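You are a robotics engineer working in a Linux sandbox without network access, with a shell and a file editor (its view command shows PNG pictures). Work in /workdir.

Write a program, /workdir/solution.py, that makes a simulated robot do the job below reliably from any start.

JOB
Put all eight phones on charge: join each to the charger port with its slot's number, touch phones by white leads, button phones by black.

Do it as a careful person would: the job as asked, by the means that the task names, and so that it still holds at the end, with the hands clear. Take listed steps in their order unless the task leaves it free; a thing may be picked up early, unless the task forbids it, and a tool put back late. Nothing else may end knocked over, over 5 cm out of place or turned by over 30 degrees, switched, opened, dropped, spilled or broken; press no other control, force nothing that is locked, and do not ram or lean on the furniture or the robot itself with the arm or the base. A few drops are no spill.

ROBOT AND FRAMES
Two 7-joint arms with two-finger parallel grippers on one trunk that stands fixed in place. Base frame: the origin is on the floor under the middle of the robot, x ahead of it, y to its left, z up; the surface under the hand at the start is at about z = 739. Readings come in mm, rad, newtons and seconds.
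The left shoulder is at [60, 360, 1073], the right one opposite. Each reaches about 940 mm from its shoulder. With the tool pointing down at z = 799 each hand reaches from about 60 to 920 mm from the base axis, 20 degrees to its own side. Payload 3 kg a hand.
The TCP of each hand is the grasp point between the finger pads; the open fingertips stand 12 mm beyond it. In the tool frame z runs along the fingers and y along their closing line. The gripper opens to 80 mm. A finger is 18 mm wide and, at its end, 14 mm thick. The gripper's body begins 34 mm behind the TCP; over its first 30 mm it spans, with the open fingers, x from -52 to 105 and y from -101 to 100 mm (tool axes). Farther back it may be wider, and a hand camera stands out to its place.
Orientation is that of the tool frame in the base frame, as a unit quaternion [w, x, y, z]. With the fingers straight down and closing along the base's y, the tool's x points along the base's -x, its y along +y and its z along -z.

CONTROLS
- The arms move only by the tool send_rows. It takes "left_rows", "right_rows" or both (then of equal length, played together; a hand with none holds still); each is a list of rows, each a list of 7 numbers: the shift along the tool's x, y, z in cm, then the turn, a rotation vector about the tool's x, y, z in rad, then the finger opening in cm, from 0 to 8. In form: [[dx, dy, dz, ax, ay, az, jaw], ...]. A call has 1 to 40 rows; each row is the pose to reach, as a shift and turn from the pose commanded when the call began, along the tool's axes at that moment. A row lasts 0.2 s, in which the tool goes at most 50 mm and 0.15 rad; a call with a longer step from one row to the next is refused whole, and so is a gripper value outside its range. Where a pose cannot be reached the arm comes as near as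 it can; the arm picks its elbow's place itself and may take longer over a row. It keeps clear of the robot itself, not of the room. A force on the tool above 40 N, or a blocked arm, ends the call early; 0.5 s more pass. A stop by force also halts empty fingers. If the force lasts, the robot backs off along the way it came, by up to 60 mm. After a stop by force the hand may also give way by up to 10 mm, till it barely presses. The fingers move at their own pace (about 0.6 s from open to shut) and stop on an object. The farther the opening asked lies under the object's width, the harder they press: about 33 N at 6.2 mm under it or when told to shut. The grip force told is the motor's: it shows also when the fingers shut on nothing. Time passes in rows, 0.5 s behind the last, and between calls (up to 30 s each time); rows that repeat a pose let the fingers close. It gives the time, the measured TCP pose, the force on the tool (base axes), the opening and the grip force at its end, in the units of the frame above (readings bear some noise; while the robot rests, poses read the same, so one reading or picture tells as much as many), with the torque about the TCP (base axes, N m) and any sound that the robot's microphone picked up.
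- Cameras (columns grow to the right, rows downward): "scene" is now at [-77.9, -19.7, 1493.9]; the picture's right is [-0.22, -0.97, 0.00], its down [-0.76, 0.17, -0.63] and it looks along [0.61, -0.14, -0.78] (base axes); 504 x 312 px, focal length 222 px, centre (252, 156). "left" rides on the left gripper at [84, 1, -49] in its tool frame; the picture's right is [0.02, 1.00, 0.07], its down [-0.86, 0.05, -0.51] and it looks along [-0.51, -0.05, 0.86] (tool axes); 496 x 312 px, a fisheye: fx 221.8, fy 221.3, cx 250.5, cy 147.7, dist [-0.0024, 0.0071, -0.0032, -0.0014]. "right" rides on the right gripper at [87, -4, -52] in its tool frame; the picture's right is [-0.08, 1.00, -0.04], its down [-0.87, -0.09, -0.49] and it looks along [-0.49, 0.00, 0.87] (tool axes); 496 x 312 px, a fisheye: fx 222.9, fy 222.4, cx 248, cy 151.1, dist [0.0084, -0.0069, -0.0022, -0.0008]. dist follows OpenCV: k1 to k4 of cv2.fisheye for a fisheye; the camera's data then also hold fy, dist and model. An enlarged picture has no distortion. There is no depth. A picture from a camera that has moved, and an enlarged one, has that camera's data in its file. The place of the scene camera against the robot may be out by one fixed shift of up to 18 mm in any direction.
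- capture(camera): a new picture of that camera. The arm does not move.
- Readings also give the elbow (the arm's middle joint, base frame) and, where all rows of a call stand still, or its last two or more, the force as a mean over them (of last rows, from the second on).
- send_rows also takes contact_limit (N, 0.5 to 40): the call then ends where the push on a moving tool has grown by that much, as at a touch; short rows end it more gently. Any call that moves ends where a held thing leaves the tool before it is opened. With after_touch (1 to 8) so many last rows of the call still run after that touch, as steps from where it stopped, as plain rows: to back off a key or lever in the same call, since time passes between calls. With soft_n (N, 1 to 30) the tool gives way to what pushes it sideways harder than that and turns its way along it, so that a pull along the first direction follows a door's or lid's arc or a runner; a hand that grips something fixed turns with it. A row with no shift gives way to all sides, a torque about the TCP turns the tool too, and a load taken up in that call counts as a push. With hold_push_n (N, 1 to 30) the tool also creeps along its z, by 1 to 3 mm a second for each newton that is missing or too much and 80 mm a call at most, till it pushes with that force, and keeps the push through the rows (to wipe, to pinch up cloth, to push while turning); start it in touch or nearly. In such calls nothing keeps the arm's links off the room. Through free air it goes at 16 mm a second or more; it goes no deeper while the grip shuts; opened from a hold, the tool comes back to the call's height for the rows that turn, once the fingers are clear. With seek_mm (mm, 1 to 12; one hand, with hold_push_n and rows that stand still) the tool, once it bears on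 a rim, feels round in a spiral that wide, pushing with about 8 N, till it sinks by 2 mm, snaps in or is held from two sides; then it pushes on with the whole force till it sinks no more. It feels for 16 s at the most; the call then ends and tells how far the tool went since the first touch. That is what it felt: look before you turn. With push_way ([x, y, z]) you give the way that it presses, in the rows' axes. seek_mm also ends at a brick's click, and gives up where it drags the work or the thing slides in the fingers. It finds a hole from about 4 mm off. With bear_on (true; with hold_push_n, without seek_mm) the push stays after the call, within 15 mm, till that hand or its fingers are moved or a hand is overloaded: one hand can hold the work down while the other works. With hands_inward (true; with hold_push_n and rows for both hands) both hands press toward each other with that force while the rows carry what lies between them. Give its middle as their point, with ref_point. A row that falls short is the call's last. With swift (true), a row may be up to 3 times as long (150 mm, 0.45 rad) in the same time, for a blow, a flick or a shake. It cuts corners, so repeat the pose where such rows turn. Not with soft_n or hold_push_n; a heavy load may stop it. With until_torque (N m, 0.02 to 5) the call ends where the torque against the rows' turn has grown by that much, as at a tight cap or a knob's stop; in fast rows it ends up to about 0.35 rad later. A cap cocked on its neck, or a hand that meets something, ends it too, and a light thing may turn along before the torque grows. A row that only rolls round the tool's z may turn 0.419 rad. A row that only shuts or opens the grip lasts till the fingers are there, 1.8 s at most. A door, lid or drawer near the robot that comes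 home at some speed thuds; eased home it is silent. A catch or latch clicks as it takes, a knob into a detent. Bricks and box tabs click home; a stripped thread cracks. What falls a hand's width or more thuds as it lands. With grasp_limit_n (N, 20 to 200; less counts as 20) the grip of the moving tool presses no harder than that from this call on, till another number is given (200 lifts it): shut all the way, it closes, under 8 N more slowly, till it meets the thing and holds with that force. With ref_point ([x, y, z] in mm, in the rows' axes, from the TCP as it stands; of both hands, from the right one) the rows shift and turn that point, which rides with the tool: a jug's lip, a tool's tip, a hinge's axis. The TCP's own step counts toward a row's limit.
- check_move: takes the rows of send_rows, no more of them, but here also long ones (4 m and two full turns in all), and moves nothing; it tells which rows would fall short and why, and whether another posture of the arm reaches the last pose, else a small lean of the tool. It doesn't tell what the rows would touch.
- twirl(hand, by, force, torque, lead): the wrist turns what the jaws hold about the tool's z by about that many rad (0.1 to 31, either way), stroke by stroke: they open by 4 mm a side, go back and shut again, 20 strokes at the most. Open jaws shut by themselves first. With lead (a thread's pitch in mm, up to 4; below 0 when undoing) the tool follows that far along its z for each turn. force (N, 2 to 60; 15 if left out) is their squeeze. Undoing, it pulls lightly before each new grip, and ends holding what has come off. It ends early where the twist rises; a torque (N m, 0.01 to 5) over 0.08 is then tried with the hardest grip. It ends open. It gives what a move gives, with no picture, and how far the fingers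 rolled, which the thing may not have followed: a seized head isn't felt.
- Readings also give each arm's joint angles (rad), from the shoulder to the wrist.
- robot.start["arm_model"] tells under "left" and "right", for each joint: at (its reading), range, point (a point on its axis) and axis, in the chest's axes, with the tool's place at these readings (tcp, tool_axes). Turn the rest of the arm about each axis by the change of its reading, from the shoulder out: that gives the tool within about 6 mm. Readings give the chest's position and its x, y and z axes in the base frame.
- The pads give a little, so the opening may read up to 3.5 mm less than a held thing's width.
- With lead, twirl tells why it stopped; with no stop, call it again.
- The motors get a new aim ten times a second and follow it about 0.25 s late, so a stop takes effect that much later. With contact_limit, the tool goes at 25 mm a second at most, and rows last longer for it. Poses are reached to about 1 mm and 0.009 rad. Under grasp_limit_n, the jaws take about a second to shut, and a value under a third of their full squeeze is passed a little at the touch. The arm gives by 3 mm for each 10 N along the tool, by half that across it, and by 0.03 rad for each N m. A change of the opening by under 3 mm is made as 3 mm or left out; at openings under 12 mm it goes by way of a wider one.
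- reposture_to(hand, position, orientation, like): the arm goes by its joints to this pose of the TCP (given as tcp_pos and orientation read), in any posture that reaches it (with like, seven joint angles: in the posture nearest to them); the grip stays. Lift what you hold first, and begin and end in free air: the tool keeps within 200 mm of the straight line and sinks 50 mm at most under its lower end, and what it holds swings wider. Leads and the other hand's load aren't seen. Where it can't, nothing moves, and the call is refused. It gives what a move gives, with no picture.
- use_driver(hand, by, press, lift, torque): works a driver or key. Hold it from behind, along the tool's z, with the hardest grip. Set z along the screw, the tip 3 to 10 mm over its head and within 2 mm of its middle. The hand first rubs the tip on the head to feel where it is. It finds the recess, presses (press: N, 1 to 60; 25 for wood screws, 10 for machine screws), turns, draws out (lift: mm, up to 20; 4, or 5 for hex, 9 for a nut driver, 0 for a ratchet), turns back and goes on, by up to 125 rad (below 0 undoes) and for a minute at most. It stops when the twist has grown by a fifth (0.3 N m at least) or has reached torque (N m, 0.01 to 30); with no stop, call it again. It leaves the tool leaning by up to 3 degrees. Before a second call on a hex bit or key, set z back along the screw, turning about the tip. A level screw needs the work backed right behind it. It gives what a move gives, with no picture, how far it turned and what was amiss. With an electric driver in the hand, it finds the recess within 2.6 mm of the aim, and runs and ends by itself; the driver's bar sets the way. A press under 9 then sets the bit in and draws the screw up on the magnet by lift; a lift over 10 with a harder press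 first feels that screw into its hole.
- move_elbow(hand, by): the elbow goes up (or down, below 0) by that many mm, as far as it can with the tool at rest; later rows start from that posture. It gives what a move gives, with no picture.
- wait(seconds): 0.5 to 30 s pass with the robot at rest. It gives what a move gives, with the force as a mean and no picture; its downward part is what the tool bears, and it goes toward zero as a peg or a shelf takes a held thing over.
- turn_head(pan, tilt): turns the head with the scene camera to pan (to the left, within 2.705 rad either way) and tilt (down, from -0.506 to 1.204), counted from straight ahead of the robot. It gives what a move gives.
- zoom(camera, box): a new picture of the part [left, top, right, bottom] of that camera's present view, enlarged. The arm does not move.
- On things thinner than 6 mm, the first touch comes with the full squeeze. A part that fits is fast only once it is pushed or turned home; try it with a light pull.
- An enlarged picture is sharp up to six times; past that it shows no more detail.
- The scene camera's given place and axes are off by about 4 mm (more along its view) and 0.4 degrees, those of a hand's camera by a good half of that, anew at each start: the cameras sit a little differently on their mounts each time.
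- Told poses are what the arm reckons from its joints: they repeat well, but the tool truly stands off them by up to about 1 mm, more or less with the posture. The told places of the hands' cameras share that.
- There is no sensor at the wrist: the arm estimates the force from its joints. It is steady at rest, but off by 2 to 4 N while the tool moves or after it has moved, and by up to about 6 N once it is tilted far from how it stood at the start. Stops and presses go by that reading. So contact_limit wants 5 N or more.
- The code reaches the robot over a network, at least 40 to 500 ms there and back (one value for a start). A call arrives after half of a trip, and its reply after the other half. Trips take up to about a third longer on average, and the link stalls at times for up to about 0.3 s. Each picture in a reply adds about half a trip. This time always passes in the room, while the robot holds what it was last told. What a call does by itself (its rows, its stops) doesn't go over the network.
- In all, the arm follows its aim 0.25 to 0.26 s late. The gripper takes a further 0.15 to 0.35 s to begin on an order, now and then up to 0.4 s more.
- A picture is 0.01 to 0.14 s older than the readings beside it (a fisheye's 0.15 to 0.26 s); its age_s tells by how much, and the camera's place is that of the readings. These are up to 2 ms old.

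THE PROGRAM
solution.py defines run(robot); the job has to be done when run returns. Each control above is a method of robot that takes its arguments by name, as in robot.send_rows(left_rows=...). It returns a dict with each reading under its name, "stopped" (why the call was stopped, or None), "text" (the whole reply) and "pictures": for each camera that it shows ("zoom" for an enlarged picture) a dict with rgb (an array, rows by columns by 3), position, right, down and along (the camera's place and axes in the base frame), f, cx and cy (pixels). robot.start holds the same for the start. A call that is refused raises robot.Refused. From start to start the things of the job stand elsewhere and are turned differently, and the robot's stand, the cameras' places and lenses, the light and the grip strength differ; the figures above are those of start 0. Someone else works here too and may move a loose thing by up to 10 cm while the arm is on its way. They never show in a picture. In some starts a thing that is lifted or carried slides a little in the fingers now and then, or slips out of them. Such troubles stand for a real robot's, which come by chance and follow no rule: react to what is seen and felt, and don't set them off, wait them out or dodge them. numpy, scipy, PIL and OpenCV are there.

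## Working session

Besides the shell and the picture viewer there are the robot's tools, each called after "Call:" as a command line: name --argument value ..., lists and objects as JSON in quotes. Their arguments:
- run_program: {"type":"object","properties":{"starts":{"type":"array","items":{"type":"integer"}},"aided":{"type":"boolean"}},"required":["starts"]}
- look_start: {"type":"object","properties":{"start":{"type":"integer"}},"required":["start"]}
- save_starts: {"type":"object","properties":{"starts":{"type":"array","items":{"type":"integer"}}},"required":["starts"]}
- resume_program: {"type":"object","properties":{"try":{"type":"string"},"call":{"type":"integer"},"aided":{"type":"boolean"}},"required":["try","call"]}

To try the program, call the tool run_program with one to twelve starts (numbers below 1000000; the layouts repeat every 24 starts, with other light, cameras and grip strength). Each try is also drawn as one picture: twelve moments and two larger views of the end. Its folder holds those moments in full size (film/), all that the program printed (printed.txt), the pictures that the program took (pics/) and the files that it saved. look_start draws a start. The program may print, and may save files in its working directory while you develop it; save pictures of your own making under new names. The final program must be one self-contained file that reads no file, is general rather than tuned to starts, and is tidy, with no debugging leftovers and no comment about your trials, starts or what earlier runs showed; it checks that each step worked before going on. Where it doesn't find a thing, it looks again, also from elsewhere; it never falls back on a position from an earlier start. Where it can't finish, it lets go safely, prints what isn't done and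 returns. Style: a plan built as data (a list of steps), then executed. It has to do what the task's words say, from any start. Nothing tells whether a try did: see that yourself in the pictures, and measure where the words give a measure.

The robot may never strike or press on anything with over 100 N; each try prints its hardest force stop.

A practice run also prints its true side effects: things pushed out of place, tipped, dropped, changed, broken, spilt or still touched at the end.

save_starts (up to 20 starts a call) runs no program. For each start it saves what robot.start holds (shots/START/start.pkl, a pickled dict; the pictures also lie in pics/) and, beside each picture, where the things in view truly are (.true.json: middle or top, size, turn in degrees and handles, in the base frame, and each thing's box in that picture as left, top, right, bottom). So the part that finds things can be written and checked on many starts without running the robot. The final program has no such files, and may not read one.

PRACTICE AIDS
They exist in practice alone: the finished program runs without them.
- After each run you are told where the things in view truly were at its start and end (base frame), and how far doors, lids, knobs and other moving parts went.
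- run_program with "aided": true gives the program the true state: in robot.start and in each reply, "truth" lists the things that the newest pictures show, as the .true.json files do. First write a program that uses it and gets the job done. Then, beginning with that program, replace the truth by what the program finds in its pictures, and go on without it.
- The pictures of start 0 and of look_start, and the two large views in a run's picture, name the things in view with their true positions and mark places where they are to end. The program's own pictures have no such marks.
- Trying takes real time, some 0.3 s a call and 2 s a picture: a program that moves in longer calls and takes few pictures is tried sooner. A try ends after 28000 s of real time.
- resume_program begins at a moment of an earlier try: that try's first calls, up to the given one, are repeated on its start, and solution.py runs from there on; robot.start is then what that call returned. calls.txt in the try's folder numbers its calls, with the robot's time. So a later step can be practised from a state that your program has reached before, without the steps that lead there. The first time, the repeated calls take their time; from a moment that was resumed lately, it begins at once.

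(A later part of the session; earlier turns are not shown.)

```bash
cd /workdir && cat parts/70_handle.py
```

```text
# ---------------------------------------------------------------- seeing a plug

def plug_edges(kind, eyes):
    """A plug's outlines (n, m, 2, 3) as seen from the eyes (n, 3), all in its own frame."""
    def extreme(width, thick, radius, way):
        return np.sign(way) * vec(0, width / 2 - radius, thick / 2 - radius) + radius * way

    toward = unit(eyes * (0, 1, 1))
    aside = np.cross(toward, EX)
    body, pin = (kind.width, kind.thick, BODY_ROUND), (kind.pin_width, kind.pin_thick, kind.pin_round)
    ridge = extreme(*body, toward) - BODY_ROUND * toward - BODY * EX
    root = toward * np.sum(extreme(*pin, toward) * toward, 1, keepdims=True)
    edges = []
    for way in (aside, -aside):
        side, pin_side = extreme(*body, way), extreme(*pin, way)
        edges += [(side - x * EX, side - (x + 5) * EX) for x in (2, 7, 12, 17)]
        edges += [(pin_side + x * EX, pin_side + (x + kind.pin / 3) * EX) for x in (0.6, 0.6 + kind.pin / 3)]
        edges += [(kind.pin * EX + 0 * pin_side, kind.pin * EX + 0.6 * pin_side), (root, root + 0.8 * pin_side),
                  (ridge, side - BODY_ROUND * way - BODY * EX),
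                  (2.65 * way - (BODY + 2) * EX, 2.3 * way - (BODY + SLEEVE - 1) * EX)]
    return np.moveaxis(np.array(edges), 2, 0)


def fit_plug(views, kind, pose, limits):
    """The plug's pose near a given one, and how well it shows.

    The limits are shifts along its axes and turns about them, counted at the middle of its body.
    """
    def poses(values):
        axes = pose[1] @ turn(values[:, 3:] * (0, 1, 1)) @ turn(values[:, 3:] * (1, 0, 0))
        return pose[0] + (values[:, :3] - BODY / 2 * EX) @ pose[1].T + BODY / 2 * axes[..., 0], axes

    def outline(view, values):
        places, axes = poses(values)
        eyes = ((view.place - places)[:, None] @ axes)[:, 0]
        return places[:, None, None] + plug_edges(kind, eyes) @ np.swapaxes(axes, 1, 2)[:, None]

    values, score = fit_outline(views, outline, limits, limits[:2].max())
    found = tuple(part[0] for part in poses(values[None]))
    note("fit", views[0].picture["call"], kind.width, score, values[:3], np.degrees(values[3:]))  # dev
    keep(f"fit{views[0].picture['call']}", (*views, kind.width, found, pose, limits))  # dev
    return found, score


def look_closer(arm, plug, above):
    """Look from two places above a plug how it lies; False if it is not there."""
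    forward, aside = (unit(axis * (1, 1, 0)) for axis in above[1].T[:2])
    pairs = [[shifted(above, shift), above] for shift in (-65 * forward, 45 * aside, -45 * aside, 45 * forward)]
    views = []
    for pose in next((pair for pair in pairs if arm.can_follow(pair, 12)), [above]):
        if not arm.follow([pose], jaw=56):
            raise Setback("the hand met something above the plug")
        views.append(arm.look(plug.at(-9), 33))
    place, axes = plug.place, turn(EZ * plug.yaw)
    for limits in (vec(6, 6, 3.3, 0, 0, 0.15), vec(2, 2, 3.3, 1.57, 0.25, 0.06)):
        on_bench = vec(*place[:2], plug.kind.thick / 2 + 2.6), axes
        (place, axes), score = fit_plug(views, plug.kind, on_bench, limits)
    if score > 0.3:
        plug.place = place
        plug.yaw, plug.pitch, plug.roll = Rotation.from_matrix(axes).as_euler("ZYX")
    note("lies", plug.colour, plug.kind.width, score, place, np.degrees([plug.yaw, plug.pitch, plug.roll]))  # dev
    return score > 0.3


# ---------------------------------------------------------------- taking hold of a lead

PADS_GIVE = 0.7
# Turn and lift of a hand that takes a plug by its front and leaves the rest of it to the other hand.
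FRONT_STANCES = [(0, -0.1), (np.pi, 0), (0, 0.25), (np.pi, -0.25), (0, 0.45)]


def finger_drop(tool):
    """How far the fingers reach under the TCP."""
    return 12 * abs(tool[2, 2]) + 9 * abs(tool[2, 0])


@dataclass
class Hold:
    """A place to take a lead, so far behind the root of a plug's pin; yaw is the way toward its tip."""
    plug: Plug
    behind: float
    centre: np.ndarray
    yaw: float
    skew: float
    lift: float
    jaw: float

    def tool(self, turned, lift):
        return attitude(self.yaw + self.skew + turned, lift)

    def pose(self, centre=None, turned=0.0):
        tool = self.tool(turned, self.lift)
        centre = self.centre if centre is None else centre
        return vec(*(centre - 5 * tool[:, 2])[:2], finger_drop(tool)), tool

    @property
    def opening(self):
        return [raised(self.pose(), 100), self.pose()]

    def litter(self, chart):
        """How much of any lead lies where the fingers come down."""
        return chart.littered(self.centre, self.yaw + self.skew, (-10, 11), (self.jaw / 2 - 1, self.jaw / 2 + 15))


def front_holds(chart, plug, obstacles):
    holds = [Hold(plug, 5 * abs(lift) - 2.5, plug.at(2.5 - 5 * abs(lift)), plug.yaw, skew, lift, plug.kind.width + 9)
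             for skew, lift in FRONT_STANCES]
    note("front", plug.kind.width, plug.place, np.degrees(plug.yaw), [(h.litter(chart), round(hand_gap(h.pose(), obstacles))) for h in holds])  # dev
    return [hold for hold in holds if hold.litter(chart) < 10 and hand_gap(hold.pose(), obstacles) > 7]


def any_holds(chart, plug, obstacles):
    """The places on a plug and its cord where the hand has room, each with its drawback."""
    cord = chart.cord(plug)[4:]
    grips = [Hold(plug, 11, plug.at(-11), plug.yaw, 0, 0, plug.kind.width + 9)]
    for i in range(4, 62, 2):
        if chart.read(chart.clutter, cord[i - 2:i + 3]).min() > 0.5:
            grips += [Hold(plug, BODY + SLEEVE + 4 * i, cord[i], bearing(cord[i - 2] - cord[i + 2]), skew, 0,
                           17 + 22 * abs(np.tan(skew))) for skew in span(1, 0.25)]
    holds = []
    for grip in grips:
        litter = grip.litter(chart)
        for lift in (0, 0.25, -0.25, -0.45) if litter < (130 if grip.behind < BODY else 10) else ():
            holds += [(grip.behind + 2 * grip.jaw + 2 * litter + 100 * abs(lift),
                       replace(grip, skew=grip.skew + flip, lift=lift)) for flip in (0, np.pi)]
    return [(drawback, hold) for drawback, hold in holds if hand_gap(hold.pose(), obstacles) > 7]


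def check_grip(arm, kind=None):
    """Make sure that the fingers hold a plug of that kind, or else any part of a lead."""
    least, most = (kind.thick - 1.8, np.hypot(kind.width, kind.thick)) if kind else (1, 19)
    if not least < arm.opening < most:
        raise Setback("the fingers do not hold what they should")


def close_on(arm, kind=None):
    arm.glide(jaw=0, rest=2)
    note("closed", arm.name, kind and kind.width, arm.opening, arm.reading("finger_force"), arm.force)  # dev
    check_grip(arm, kind)


def take_hold(arm, hold):
    """From above a hold, feel the way down to the bench and shut the fingers; returns how high they stand."""
    if hold.behind < BODY:
        if not look_closer(arm, hold.plug, raised(hold.pose(), 70)):
            raise Setback("the plug is not where it was")
        hold.centre, hold.yaw = hold.plug.at(-hold.behind), hold.plug.yaw
    pose = hold.pose()
    if arm.follow([raised(pose, 30)], jaw=hold.jaw, rest=1) and arm.follow([raised(pose, 12)], pace=10):
        arm.follow([raised(pose, -6)], pace=1.0, contact_limit=6)
    rise = arm.measured()[0][2] - pose[0][2] + (0.7 if hold.behind < BODY else 0.3)
    note("touch", rise, arm.force)  # dev
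    if rise > 6.5:
        raise Setback("the fingers met something above the bench")
    arm.follow([raised(pose, rise)])
    close_on(arm)
    return rise


def carry(arm, stops, kind=None):
    """Take what the fingers hold through poses or postures."""
    for stop in stops:
        if isinstance(stop, tuple):
            arrived = arm.follow([stop])
        else:
            arrived = arm.swing(stop) or not arm.reply["stopped"] and arm.follow([arm.linkage.pose(stop)])
        if not arrived:
            raise Setback("the hand was stopped with the lead")
        if np.linalg.norm(arm.force) > 9: note("FORCE", arm.force)  # dev
        check_grip(arm, kind)


def release(arm):
    """Open the fingers a little and draw them up."""
    arm.glide(jaw=min(max(arm.opening + 10, 20), 80), rest=2)
    arm.glide(vec(*arm.position[:2], max(arm.position[2], 112)), pace=30)


def put_down(arm, spot):
    """Let go of the lead just above a spot on the bench, or else where the hand is."""
    note("PUT DOWN", arm.name, arm.opening, spot)  # dev
    try:
        for turned in (0, 0.8, -0.8, 1.6, -1.6):
            low = spot + 38 * EZ, turn(EZ * turned) @ plumb(arm.tool)
            in_front = vec(min(arm.position[0], -70), arm.position[1], max(arm.position[2], 150))
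            chain = arm.onward([(in_front, plumb(arm.tool))], [raised(low, 70), low])
            if chain:
                return carry(arm, [*chain, low])
    finally:
        release(arm)


# ---------------------------------------------------------------- from hand to hand

SLANT = 0.6   # of the right hand's fingers against the plug, so that its cord passes the gripper
IN_HAND = turn(EY * SLANT) @ vec(-2, 0, 25), turn(EY * SLANT) @ np.column_stack([EZ, -EY, EX])


def meetings(place):
    """Poses in which a plug can pass from the left hand to the right, with its cord hanging between them."""
    between = turn(EX * (np.pi / 2 - SLANT) / 2) @ np.column_stack([-EZ, EX, -EY])
    return [(place + ahead * EX, turn(EY * tilt) @ between) for tilt in (0.9, 1.15, 0.65, -0.7) for ahead in (0, 25)]


def drawn_back(pose):
    return shifted(pose, -70 * pose[1][:, 2])


def held_pose(plug, tool_pose, on_edge=False):
    """The pose in the tool frame that a lying plug takes when the fingers shut on it."""
    place, axes = relative(plug.pose, tool_pose)
    along = unit(axes[:, 0] * (1, 0, 1))
    squared = np.column_stack([along, EY, np.cross(along, EY)])
    return place * (1, 0, 1), squared @ turn(EX * on_edge * np.pi / 2)


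def offers(hold, held, start, place):
    """Ways for the left hand from a hold, by a start, to a meeting; each with the plug's pose there."""
    tool = hold.tool(0, 0)
    for meeting in meetings(place):
        sides = [holding((meeting[0], meeting[1] @ turn(EX * roll)), held) for roll in (0, np.pi)]
        offer = max(sides, key=lambda pose: pose[1][:, 2] @ (meeting[1][:, 2] - 0.5 * EZ))
        taker = [ball(*sphere) for sphere in zip(placed(HAND, *holding(meeting, IN_HAND)), HAND[:, 3])]
        least = wrapped(bearing(plumb(offer[1])[:, 0]) - bearing(tool[:, 0]))
        for turned in (least, least - np.copysign(2 * np.pi, least)) if hand_gap(offer, taker[16:]) > 5 else ():
            through = [(start + share * (meeting[0] - start), turn(EZ * share * turned) @ tool)
                       for share in np.linspace(0, 1, 4)]
            yield Way(hold.opening, through, [offer, drawn_back(offer)]), meeting


def hold_out(arm, hold, start, place):
    """From above a plug, take it by its front and hold it out at a meeting; returns its pose there."""
    kind = hold.plug.kind
    take_hold(arm, hold)
    check_grip(arm, kind)
    held = held_pose(hold.plug, arm.measured(), not kind.pin_round and arm.opening < kind.thick + 2)
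    carry(arm, hold.opening[:1], kind)
    for way, meeting in offers(hold, held, start, place):
        chain = arm.onward(way.through, way.ending)
        taking = holding(meeting, IN_HAND)
        if chain and len(arm.other.postures([drawn_back(taking), taking])):
            carry(arm, chain, kind)
            note("offered", meeting[0], arm.opening, arm.joints)  # dev
            return meeting
    raise Setback("the hands can't meet")


def take_over(arm, kind, meeting, way_on):
    """Take the plug from the other hand; returns the postures that lead to the ending of its way on."""
    giver, taking = arm.other, holding(meeting, IN_HAND)
    way = Way([drawn_back(taking), taking], [(meeting[0], plumb(taking[1])), *way_on.through], way_on.ending)
    plans = best_plans([(arm, way)] * 3)
    chain = next(filter(None, (arm.set_out(*plan[1:]) for plan in plans)), None)
    if not chain:
        raise Setback("the right hand finds no way for the plug")
    arm.glide(jaw=kind.width + 14, rest=3)
    for a in (arm, giver): fit_plug([a.look(meeting[0] - 12 * meeting[1][:, 0], 36)], kind, meeting, vec(5, 3, 0, 0, 0, 0.1))  # dev
    try:
        if not arm.follow([taking], pace=5, contact_limit=10):
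            raise Setback("the hands met each other")
        close_on(arm, kind)
    except Setback:
        arm.glide(jaw=kind.width + 14, rest=2)
        arm.follow(way.opening[:1])
        raise
    giver.glide(jaw=giver.opening + 10, rest=2)
    giver.follow([drawn_back((giver.position, giver.tool))])
    giver.park()
    return chain


# ---------------------------------------------------------------- plugging in

UPRIGHT = np.column_stack([-EZ, -EY, -EX])
PROBES = [(0, 0), (0, 0), (1.3, 0), (-1.3, 0), (0, 1.2), (0, -1.2), (2.6, 0), (-2.6, 0)]
HOVER = 7.0


def poised(mouth, kind, held, depth=0.0):
    """The tool's pose that has the plug upright with its tip that deep in the mouth."""
    return holding((mouth + (kind.pin - depth) * EZ, UPRIGHT), held)


def way_in(mouth, kind):
    """The right hand's last poses, down to the seat."""
    stops = [(-25, 30, 95), (-18, 3, 45), (-18, 3, 14)] if kind is CHARGER_PLUG else [(-25, 0, 60), (-5, 0, 15)]
    return [shifted(poised(mouth, kind, IN_HAND), stop) for stop in [*stops, -kind.pin * EZ]]


def watch(arm, mouth):
    """Put the left hand where its camera sees a mouth from the side."""
    for azimuth in (1.4, 1.5, 1.25):
        toward = -np.cos(0.45) * heading(azimuth) - np.sin(0.45) * EZ
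        across = unit(np.cross(toward, EZ))
        upright = np.column_stack([across, np.cross(toward, across), toward])
        stands = [holding((mouth - distance * toward, upright @ turn(EZ * roll)), (arm.lens_place, arm.lens_axes))
                  for distance in (320, 400) for roll in np.pi + vec(0, 0.8, -0.8, 1.6, -1.6)]
        for stand in stands:
            if arm.travel(arm.postures([stand], WITH_CORDS + [row + ball(0 * EZ, 25) for row in arm.other.bulk()])):
                note("watch", azimuth, stand[0], arm.joints)  # dev
                return
    raise Setback("the left hand can't watch the plug go in")


class Insertion:
    """The right hand seats the plug that it holds, guided by the cameras of both hands."""

    def __init__(self, arm, kind, mouth):
        self.arm, self.kind, self.mouth = arm, kind, mouth
        self.held = IN_HAND
        self.camera_errors = np.zeros((2, 3))

    @property
    def tip(self):
        place, axes = nested(self.arm.measured(), self.held)
        return place + self.kind.pin * axes[:, 0]

    @property
    def sunk(self):
        return self.mouth[2] - self.tip[2]

    def poise(self, depth, aside=(0, 0), pace=2):
        self.arm.follow([poised(self.mouth + vec(*aside, 0), self.kind, self.held, depth)], pace=pace)

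    def sight(self, reach):
        """See how the plug stands to the mouth, and take that as the way it is held."""
        views = [arm.look((self.mouth + self.tip) / 2 + 12 * EZ, 33) for arm in (self.arm, self.arm.other)]
        for view, error in zip(views, self.camera_errors):
            if self.sunk < -4:
                found, score = find_rim(view, self.mouth, self.kind.rim, 3.5, 3.5)
                error[:] = found - self.mouth if score > 0.3 else error
                note("  mouth", found - self.mouth, score)  # dev
            view.place = view.place - error
        limits = reach * vec(1, 0.5, 1, 0, 0.045, 0.015)
        pose, score = fit_plug(views, self.kind, nested(self.arm.measured(), self.held), limits)
        if score > 0.3:
            self.held = relative(pose, self.arm.measured())

    def push_on(self, most, travel):
        """Push down step by step till the force reads that much; True once the plug snaps home."""
        arm = self.arm
        for _ in range(int(travel / 2.5)):
            if "snap" in arm.heard or arm.force[2] > most or not arm.glide(arm.position - 2.5 * EZ, pace=1.5):
                break
            note("  push", self.sunk, arm.force, arm.opening)  # dev
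        return "snap" in arm.heard

    def rock(self):
        """Tip a jammed plug a little each way, till it slips on; True if it snaps home."""
        arm, sunk = self.arm, self.sunk
        position, tool = arm.position, arm.tool
        pivot = self.tip + position - arm.measured()[0]
        for axis in (EY, -EY, EX, -EX, 0 * EZ):
            tilt = turn(0.045 * axis)
            arm.follow([(pivot + tilt @ (position - pivot), tilt @ tool)], rest=1)
            note("  rock", axis, self.sunk, arm.force)  # dev
            if "snap" in arm.heard or self.sunk > sunk + 1.5:
                break
        return "snap" in arm.heard

    def probe(self, aside):
        """Lower the plug, and push it on if it enters; True if it snaps home."""
        arm, pin = self.arm, self.kind.pin
        self.poise(-2.5, aside)
        aim = 2 * vec(*aside) - (self.tip - self.mouth)[:2]
        self.poise(-2, aim)
        unloaded = arm.force[2]
        self.poise(5.5, aim, pace=1.5)
        note("  probe", aside, self.sunk, arm.force - unloaded * EZ, self.tip - self.mouth)  # dev
        snapped = "snap" in arm.heard or self.sunk > 1.2 and (
            self.push_on(unloaded + 18, pin + 10) or self.rock() or self.push_on(unloaded + 23, pin))
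        if snapped: note("SEATED", self.kind.width, aside, self.sunk, arm.force[2] - unloaded, self.tip - self.mouth)  # dev
        arm.glide(vec(*arm.position[:2], arm.measured()[0][2]), pace=4)
        return snapped

    def loosen(self):
        """Open the fingers just clear of the plug, away from its neighbour."""
        arm = self.arm
        arm.glide(arm.position + 0.7 * EY, jaw=max(arm.opening + 3.3, 12.2), rest=2)

    def press_home(self):
        """Press on the back of a plug that stands part of the way in."""
        arm = self.arm
        note("PRESS HOME", self.sunk)  # dev
        above = self.tip + (self.kind.pin + BODY + 2) * EZ - arm.tool @ vec(9, 0, 12)
        self.loosen()
        arm.glide(vec(*arm.position[:2], above[2]), above, pace=5)
        arm.glide(jaw=6.2, rest=3)
        snapped = self.push_on(arm.force[2] + 29, self.kind.pin + 14)
        arm.glide(above, pace=5)
        return snapped

    def seat(self):
        """From in front of the mouth, bring the plug in; True if it snaps home."""
        arm, pin = self.arm, self.kind.pin
        arm.heard = ""
        self.sight(7)
        if self.kind is CHARGER_PLUG:
            self.poise(-HOVER, (-18, 2.5), pace=6)
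        self.poise(-HOVER, (0, 2.5 * (self.kind is CHARGER_PLUG)), pace=6)
        for aside in PROBES:
            self.sight(2.5)
            if self.probe(aside):
                return True
            self.sight(5)
            note("  no snap, sunk", self.sunk)  # dev
            if self.sunk > max(pin / 2, 3.5):
                return self.press_home()
            arm.glide(arm.position + (HOVER + self.sunk) * EZ, pace=2)
            if self.tip[2] > arm.position[2] - finger_drop(arm.tool) - 0.6 * pin:
                break
        return False

    def let_go(self):
        """Draw the fingers off the plug and straighten the hand on the way up."""
        arm = self.arm
        self.loosen()
        position, tool = arm.position, arm.tool
        arm.glide(position + vec(-20, 0, 2), pace=8)
        keep(f"after{CALLS[0]}", (arm.other.look(self.mouth + 40 * EZ, 110),))  # dev
        arm.follow([(position + shift, turn(EY * angle) @ tool)
                    for shift, angle in (((-32, 8, 47), 0.1), ((-48, 20, 130), 0.4))])


def plug_in(arm, kind, chain, mouth):
    """Carry the plug in the right hand to a mouth and seat it there."""
    approach = way_in(mouth, kind)[:-1]
    carry(arm, [*chain, *approach], kind)
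    insertion, seated = Insertion(arm, kind, mouth), False
    try:
        watch(arm.other, mouth)
        seated = insertion.seat()
    finally:
        if seated or arm.jaw:
            insertion.let_go()
        else:
            arm.follow(approach[::-1])
    if not seated:
        raise Setback("the plug does not go in")
```

```bash
cd /workdir && cat dev/lib.py dev/mk.py dev/fv.py dev/sum.py dev/lg.py dev/ch.py dev/sub.py dev/x_two.py; ls runs | tail -4; ls runs/021_start3 | head -80 | tr '\n' ' '
```

```text
import glob,sys,json,os,time,pickle
for _f in sorted(glob.glob('/workdir/parts/*.py')): exec(compile(open(_f).read(),_f,'exec'))
sys.path.insert(0,'/workdir/dev')
from tri import load
from mont import mont
np.set_printoptions(precision=2,suppress=True,linewidth=170)
def save(img,name='a'): cv2.imwrite(f'/workdir/pics/{name}.png',np.clip(img,0,255).astype(np.uint8)[:,:,::-1])
def tile(ims,cols):
    H=max(i.shape[0] for i in ims);W=max(i.shape[1] for i in ims);rows=-(-len(ims)//cols)
    o=np.zeros((rows*(H+2),cols*(W+2),3),np.float32)
    for k,i in enumerate(ims): o[k//cols*(H+2):k//cols*(H+2)+i.shape[0],k%cols*(W+2):k%cols*(W+2)+i.shape[1]]=i
    return o
def picof(run,call):
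    calls=[l.split() for l in open(f'{run}/calls.txt')]
    z=[int(c[0]) for c in calls if len(c)>3 and c[3]=='zoom']
    files=sorted(glob.glob(f'{run}/pics/*_zoom.png'),key=lambda f:int(os.path.basename(f).split('_')[0]))
    z=z[len(z)-len(files):]
    return load(files[z.index(call)][:-4])
def px(p,s=1): return (int(round((519-p[1])*s)),int(round((329-p[0])*s)))
def draw(chart,plugs=(),lines=(),layer=None):
    im=np.ascontiguousarray(np.clip((chart.image if layer is None else np.dstack([layer]*3))[::-1,::-1],0,255).astype(np.uint8))
    for l in lines:
        for p in l: cv2.circle(im,px(p),1,(0,255,255),-1)
    for p in plugs:
        c=(255,0,0) if p.kind is CHARGER_PLUG else (0,255,0)
        cv2.line(im,px(p.at(-24)),px(p.at(0)),c,1);cv2.circle(im,px(p.at(p.kind.pin)),2,c,-1)
        cv2.putText(im,f'{p.likeness:.2f}',px(p.place+vec(12,20,0)),0,.4,c,1)
    return im
def charts(s,r='012'):
    run=f'runs/{r}_start{s}';d=pickle.load(open(run+'/frames.pkl','rb'))
    return {n:Chart([View(picof(run,k),d[n][0],d[n][1]) for k in d[n][2]]) for n in d}
KINDS={16:CHARGER_PLUG,12:PHONE_PLUGS['white'],10:PHONE_PLUGS['black'],9.5:PHONE_PLUGS['black'],12.4:PHONE_PLUGS['white']}
def asview(d):
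    v=View.__new__(View); v.__dict__.update(d); v.blurred={}; return v
def overlay(v,edges,s=1,col=(0,255,0)):
    im=cv2.resize(np.ascontiguousarray(v.picture['rgb']),None,fx=s,fy=s,interpolation=cv2.INTER_CUBIC)
    for a,b in (v.pixels(edges)+.5)*s-.5: cv2.line(im,tuple(int(x*16) for x in a),tuple(int(x*16) for x in b),col,1,cv2.LINE_AA,4)
    return im
def fits(run):
    for f in sorted(glob.glob(run+'/fit*.pkl'),key=lambda f:int(f.split('fit')[-1][:-4])):
        d,w,pose=pickle.load(open(f,'rb'))[:3]; yield asview(d),KINDS[w],pose
class Mock:
    class Refused(Exception): pass
    def __init__(s,n):
        s.start=pickle.load(open(f'/workdir/shots/{n}/start.pkl','rb')); s.state=dict(s.start); s.n=0
        s.link={h:Linkage(s.start['arm_model'][h],vec(*s.start['chest position']),BASE) for h in ('left','right')}
    def put(s,h,q):
        p,T=[a[0] for a in s.link[h].forward(np.array(q)[None])[:2]]
        s.state=dict(s.state,**{h+'_joint angles':list(q),h+'_tcp_pos':p,h+'_orientation':np.roll(Rotation.from_matrix(T).as_quat(),1)},stopped=None,text=''); s.n+=1; return s.state
    def reposture_to(s,hand,position,orientation,like): return s.put(hand,like)
    def send_rows(s,**k):
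        h='left' if 'left_rows' in k else 'right'; q=np.array(s.state[h+'_joint angles'])[None]; p,T=[a[0] for a in s.link[h].forward(q)[:2]]; ok=True
        for r in np.array(k[h+'_rows']): q,g=s.link[h].inverse(q,p+T@r[:3]*10,T@turn(r[3:6]),5); ok&=g[0]
        r=s.put(h,q[0]); r['text']='' if ok else 'out of reach'; return r
def mock(n):
    r=Mock(n); L,R=Arm(r,'left'),Arm(r,'right'); L.other,R.other=R,L
    d=pickle.load(open(f'/workdir/runs/012_start{n}/frames.pkl','rb'))
    for a in (L,R): a.set_frame(d[a.name][0]); a.swing(PARKED)
    return L,R
def trace(run):
    out=[];f=open(f'/workdir/runs/{run}/trace.pkl','rb')
    while True:
        try: out.append(pickle.load(f))
        except EOFError: return out
def state(run,call):
    import re
    n=max(k for k in (int(re.findall(r'state(\d+)',f)[0]) for f in glob.glob(f'/workdir/runs/{run}/state*.pkl')) if k<=call)
    return pickle.load(open(f'/workdir/runs/{run}/state{n}.pkl','rb'))
def mock_at(run,call):
    st=state(run,call); r=Mock.__new__(Mock); r.start=st['start']
    for p in r.start['pictures'].values(): p['rgb']=np.zeros(p['rgb'],np.uint8)
    r.n=0; r.link={h:Linkage(r.start['arm_model'][h],vec(*r.start['chest position']),BASE) for h in ('left','right')}
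    r.state=[t[3] for t in trace(run) if t[0]<=call and 'left_tcp_pos' in t[3]][-1]
    job=Job(r); job.__dict__.update(st['job'])
    for a in job.arms: a.__dict__.update(st['arms'][a.name]); a.reply=r.state; a.set_frame(a.frame)
    return job
Mock.check_move=lambda s,**k: {'text':'all'}
KINDS[12.5]=PHONE_PLUGS['white']
def plug_over(v,kind,pose,s=1):
    e=plug_edges(kind,((v.place-pose[0])@pose[1])[None])[0]@pose[1].T+pose[0]; return overlay(v,e,s)
def oldfits(run):
    for f in sorted(glob.glob(f'/workdir/runs/{run}/fit*.pkl'),key=lambda f:int(f.split('fit')[-1][:-4])):
        d,w,found,pose,lim=pickle.load(open(f,'rb')); yield asview(d),KINDS[w],found,pose,lim
import re
def pk(run,name,call):
    n=max(k for k in (int(re.findall(name+r'(\d+)',f)[0]) for f in glob.glob(f'/workdir/runs/{run}/{name}*.pkl')) if k<=call)
    return n,[asview(t) if isinstance(t,dict) else t for t in pickle.load(open(f'/workdir/runs/{run}/{name}{n}.pkl','rb'))]
def crop(im,v,point,r,size=240,s=1,g=0.7):
    c=(v.pixels(point)+.5)*s-.5; k=size/(2*r*v.scale(point)*s)
    return 255*(cv2.warpAffine(im,np.array([[k,0,size/2-k*c[0]],[0,k,size/2-k*c[1]]]),(size,size),flags=cv2.INTER_LINEAR)/255.)**g
def label(im,t):
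    im=np.ascontiguousarray(im.clip(0,255).astype(np.uint8)); cv2.putText(im,t,(3,13),0,.45,(255,255,0),1); return im
"""mk.py [run call] [extra.py]: builds solution.py, with the state for a resume"""
import sys,glob,base64,re
a=sys.argv[1:]
src=''.join(open(f).read() for f in sorted(glob.glob('/workdir/parts/*.py')))
if a and a[-1].endswith('.py'): src+='\n'+open(a.pop()).read()
if a:
    run,call=a[0],int(a[1])
    n=max(k for k in (int(re.findall(r'state(\d+)',f)[0]) for f in glob.glob(f'/workdir/runs/{run}/state*.pkl')) if k<=call)
    src=src.replace('RESUME = None',f'RESUME = ({call}, {base64.b64encode(open(f"/workdir/runs/{run}/state{n}.pkl","rb").read())!r})')
    print('state',n)
compile(src,'solution.py','exec')
open('/workdir/solution.py','w').write(src)
"""fv.py RUN COLS SIZE start:call,call ...: fit pictures with overlays"""
exec(open('/workdir/dev/lib.py').read())
run,cols,size=sys.argv[1],int(sys.argv[2]),int(sys.argv[3]); ims=[]; raw=sys.argv[-1]=='raw'
for a in sys.argv[4:len(sys.argv)-raw]:
    s,cs=a.split(':')
    for c in cs.split(','):
        n,d=pk(f'{run}_start{s}','fit',int(c)); *views,w,found,pose,lim=d; k=KINDS[w]
        for v in views:
            mid=found[0]-3*found[1][:,0]; sc=max(1,size/(2*27*v.scale(mid)))
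            im=cv2.resize(v.picture['rgb'],None,fx=sc,fy=sc,interpolation=cv2.INTER_CUBIC) if raw else plug_over(v,k,found,sc)
            ims.append(label(crop(im,v,mid,27,size,sc),f'{s}:{n} {v.scale(mid):.1f}'))
save(tile(ims,cols))
"""sum.py RUN [starts]: one compact line of events for each try"""
import sys,glob,re
CODES={"free end":"END","met something above the b":"MET","do not hold":"HOLD","not where":"GONE","was stopped":"STOP","not go in":"NOGO","not snap":"NOSNAP","has room":"ROOM","laid ready":"READY","to be seen":"NONE"}
for f in sorted(glob.glob(f'/workdir/runs/{sys.argv[1]}_start*/log.txt'),key=lambda f:int(re.findall(r'start(\d+)',f)[0])):
    s=re.findall(r'start(\d+)',f)[0]
    if sys.argv[2:] and s not in sys.argv[2:]: continue
    out=[];probes=0;cur=None;seen={}
    for l in open(f):
        m=re.match(r'\[(\d+) (\d+)s\] +(.*)',l)
        if not m: continue
        c,t,x=m.groups(); w=x.split()
        if x.startswith('STEP connect'):
            if w[2]!=cur: out.append(f'#{w[2]}@{c}'); seen={}
            cur=w[2]
        elif w[0]=='rock':
            if out[-1]!='r': out.append('r')
        elif w[0]=='probe': probes+=1
        elif w[0]=='SEATED': out.append(('C' if w[1]=='16' else 'P')+(str(probes) if probes>1 else '')); probes=0
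        elif w[0]=='move_lead': out.append('m' if w[3]=='16' else 's')
        elif w[0]=='SETBACK': out.append(f'!{c}:'+next((v for k,v in CODES.items() if k in x),' '.join(w[1:]).replace('the ','')[:20])); probes=0
        elif w[0] in('UNPLUG','PRESS','REFUSED','CANNOT','STOPPED','SHORT','FORCE','PULLED','MOVED','EMPTY','HEARD'):
            if w[0] in seen: out[seen[w[0]]]=out[seen[w[0]]].rstrip('+')+'+'
            else: seen[w[0]]=len(out); out.append(f'{w[0]}@{c}')
    print(s,f'({t}s):',re.sub(r'\b([ms]) (?=[ms]\b)',r'\1',' '.join(out)))
"""lg.py RUN START FROM TO [regex]: the log, compact"""
import sys,re
run,s,a,b=sys.argv[1:5]; pat=sys.argv[5] if sys.argv[5:] else '^(?!fit|partners|plans)'
for l in open(f'/workdir/runs/{run}_start{s}/log.txt'):
    m=re.match(r'\[(\d+) (\d+)s\] +(.*)',l)
    if m and int(a)<=int(m.group(1))<=int(b) and re.search(pat,m.group(3)):
        x=re.sub(r'(-?\d{2,})\.\d*',lambda k:str(round(float(k.group(0)))),m.group(3)); x=re.sub(r'([1-9]\.\d)\d',r'\1',x)
        print(m.group(1),re.sub(r' +',' ',x).replace('[ ','[').replace(' ]',']')[:200])
"""ch.py RUN COLS SCALE start:call ...: the latest charts up to these calls"""
import sys,glob,cv2,numpy as np
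run,cols,sc=sys.argv[1],int(sys.argv[2]),float(sys.argv[3]); ims=[]
for a in sys.argv[4:]:
    s,cs=a.split(':')
    for c in cs.split(','):
        f=[f for f in sorted(glob.glob(f'/workdir/runs/{run}_start{s}/chart*.png')) if int(f[-8:-4])<=int(c)][-1]
        im=cv2.imread(f); left=(im[:,:100]>0).mean()>(im[:,-100:]>0).mean()
        im=im[10:540,50:600] if left else im[10:540,440:990]
        im=cv2.resize((255*(im/255.)**0.7).astype(np.uint8),None,fx=sc,fy=sc,interpolation=cv2.INTER_AREA); cv2.putText(im,f'{s}:{int(f[-8:-4])}',(4,14),0,.5,(0,255,255),1); ims.append(im)
H,W=ims[0].shape[:2]; o=np.zeros((-(-len(ims)//cols)*(H+2),cols*(W+2),3),np.uint8)
for k,i in enumerate(ims): o[k//cols*(H+2):k//cols*(H+2)+H,k%cols*(W+2):k%cols*(W+2)+W]=i
cv2.imwrite('/workdir/pics/a.png',o)
def sub(f,*pairs):
    s=open('/workdir/parts/'+f).read()
    for a,b in zip(pairs[::2],pairs[1::2]):
        assert s.count(a)==1,(f,a,s.count(a)); s=s.replace(a,b)
    open('/workdir/parts/'+f,'w').write(s)
def between(f,a,b,new):
    s=open('/workdir/parts/'+f).read(); assert s.count(a)==1,(a,s.count(a)); i=s.index(a); j=s.index(b,i+1) if b else len(s)
    open('/workdir/parts/'+f,'w').write(s[:i]+new+s[j:])
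PLAN = PLAN[:5] + PLAN[-1:]; TRIES = 1
019_start8
020_start3
021_start1
021_start3
after115.pkl after190.pkl after266.pkl after336.pkl calls.txt chart0046.png chart0126.png chart0199.png chart0276.png film film.png fit100.pkl fit104.pkl fit131.pkl fit151.pkl fit152.pkl fit169.pkl fit172.pkl fit205.pkl fit229.pkl fit230.pkl fit252.pkl fit256.pkl fit282.pkl fit302.pkl fit303.pkl fit320.pkl fit323.pkl fit52.pkl fit76.pkl fit77.pkl log.txt pics printed.txt solution.py state117.pkl state192.pkl state2.pkl state268.pkl state3.pkl state338.pkl state38.pkl trace.pkl 
```

```bash
cd /workdir && python dev/fv.py 021 6 230 3:100,104,169,172,252,256,320,323 && python dev/lg.py 021 3 95 190 '.' | head -50
```

```text
99 watch 1.4 [15 176 159] [-0.79 0.58 1.1 2.4 2.1 0.54 1.2]
101 mouth [0.19 0.2 0.3] 0.70
101 mouth [0.25 0.21 0.59] 0.71
101 fit 100 16 0.37 [-0.46 0.92 1.1] [0. -4.3 -1.6]
105 mouth [-0.29 -0.14 -0.02] 0.67
105 mouth [0.14 -0.25 0.34] 0.67
105 fit 104 16 0.42 [-0. -0.58 -0.05] [0. 1.4 1.0]
108 probe (0, 0) 2.7 [-0.21 0.09 9.4] [-0.74 -0.17 -2.7]
109 push 4.1 [-1.2 0.92 12] 16
110 push 5.3 [-1.0 1.7 16] 16
111 push 7.2 [-0.61 1.5 16] 16
112 push 9.2 [-0.41 1.5 16] 16
112 SEATED 16 (0, 0) 9.2 16 [-0.35 -0.23 -9.2]
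126 plugs [(16, -30, 245, -86, 0.97), (9.5, -136, 96, 122, 0.97), (9.5, 12, 248, -86, 0.95)]
126 partners [-30 245] [0.0, 0.99]
126 free end [-136 96 4.5] 122 off [-46 -89 4.5]
126 front 9.5 [-136 96 4.5] 122 [(0, 27), (0, 23), (0, 16), (0, 16), (0, 10)]
126 plans left [0.11 0.18 0.18]
128 reach left black 9.5 [-137 98 4.5] 122 hold -2.0 0 -0.10 to [-98 113 247]
133 fit 131 9.5 0.30 [0.05 -0.26 -0.25] [-0. -0. -0.23]
133 fit 131 9.5 0.47 [0.01 -0.6 0.72] [27 5.1 1.7]
133 lies black 9.5 0.47 [-135 96 6.7] [124 5.1 27]
136 touch 0.81 [-0.83 0.44 -0.4]
138 closed left None 12 27 [-0.41 0.07 -0.5]
146 offered [-120 39 230] 12 [-1.5 -0.37 1.9 2.3 1.6 1.5 -1.5]
146 plans right [0.14 0.15 0.23]
151 fit 151 9.5 0.33 [0.88 2.1 0.] [0. 0. 5.]
152 fit 152 9.5 0.39 [0.26 0.2 0.] [0. 0. 1.3]
154 closed right 9.5 12 28 [1.2 -3.1 0.3]
168 watch 1.4 [120 57 256] [-0.1 0.57 0.73 1.7 0.1 0.88 -1.3]
170 mouth [3.6 0.04 -1.4] 0.69
170 mouth [-0.57 -1.9 -1.3] 0.61
170 fit 169 9.5 0.34 [0.23 -0.67 -1.8] [-0. -4.8 3.5]
173 mouth [0.91 -0.13 -0.12] 0.68
173 mouth [-0.4 -1.8 -1.1] 0.61
173 fit 172 9.5 0.32 [0.73 -0.41 2.0] [-0. 4.6 0.1]
176 probe (0, 0) 4.5 [-0.13 0.39 4.5] [0.28 -0.48 -4.5]
177 push 6.0 [0.56 0.64 5.4] 12
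178 push 8.3 [-0.18 1.1 7.4] 12
179 push 8.4 [1.1 1.6 14] 12
180 push 9.8 [0.4 3.0 16] 12
181 rock [0. 1. 0.] 11 [-2.2 3.6 14]
182 rock [-0. -1. -0.] 11 [-0.06 2.3 13]
183 rock [1. 0. 0.] 11 [-0.54 2.0 13]
184 rock [-1. -0. -0.] 12 [-0.72 0.25 11]
185 push 13 [-1.2 -0.39 14] 12
186 push 14 [-1.5 -0.21 18] 12
187 push 16 [-0.27 -0.42 20] 9.0
187 SEATED 9.5 (0, 0) 16 22 [1.0 -0.1 -16]
```

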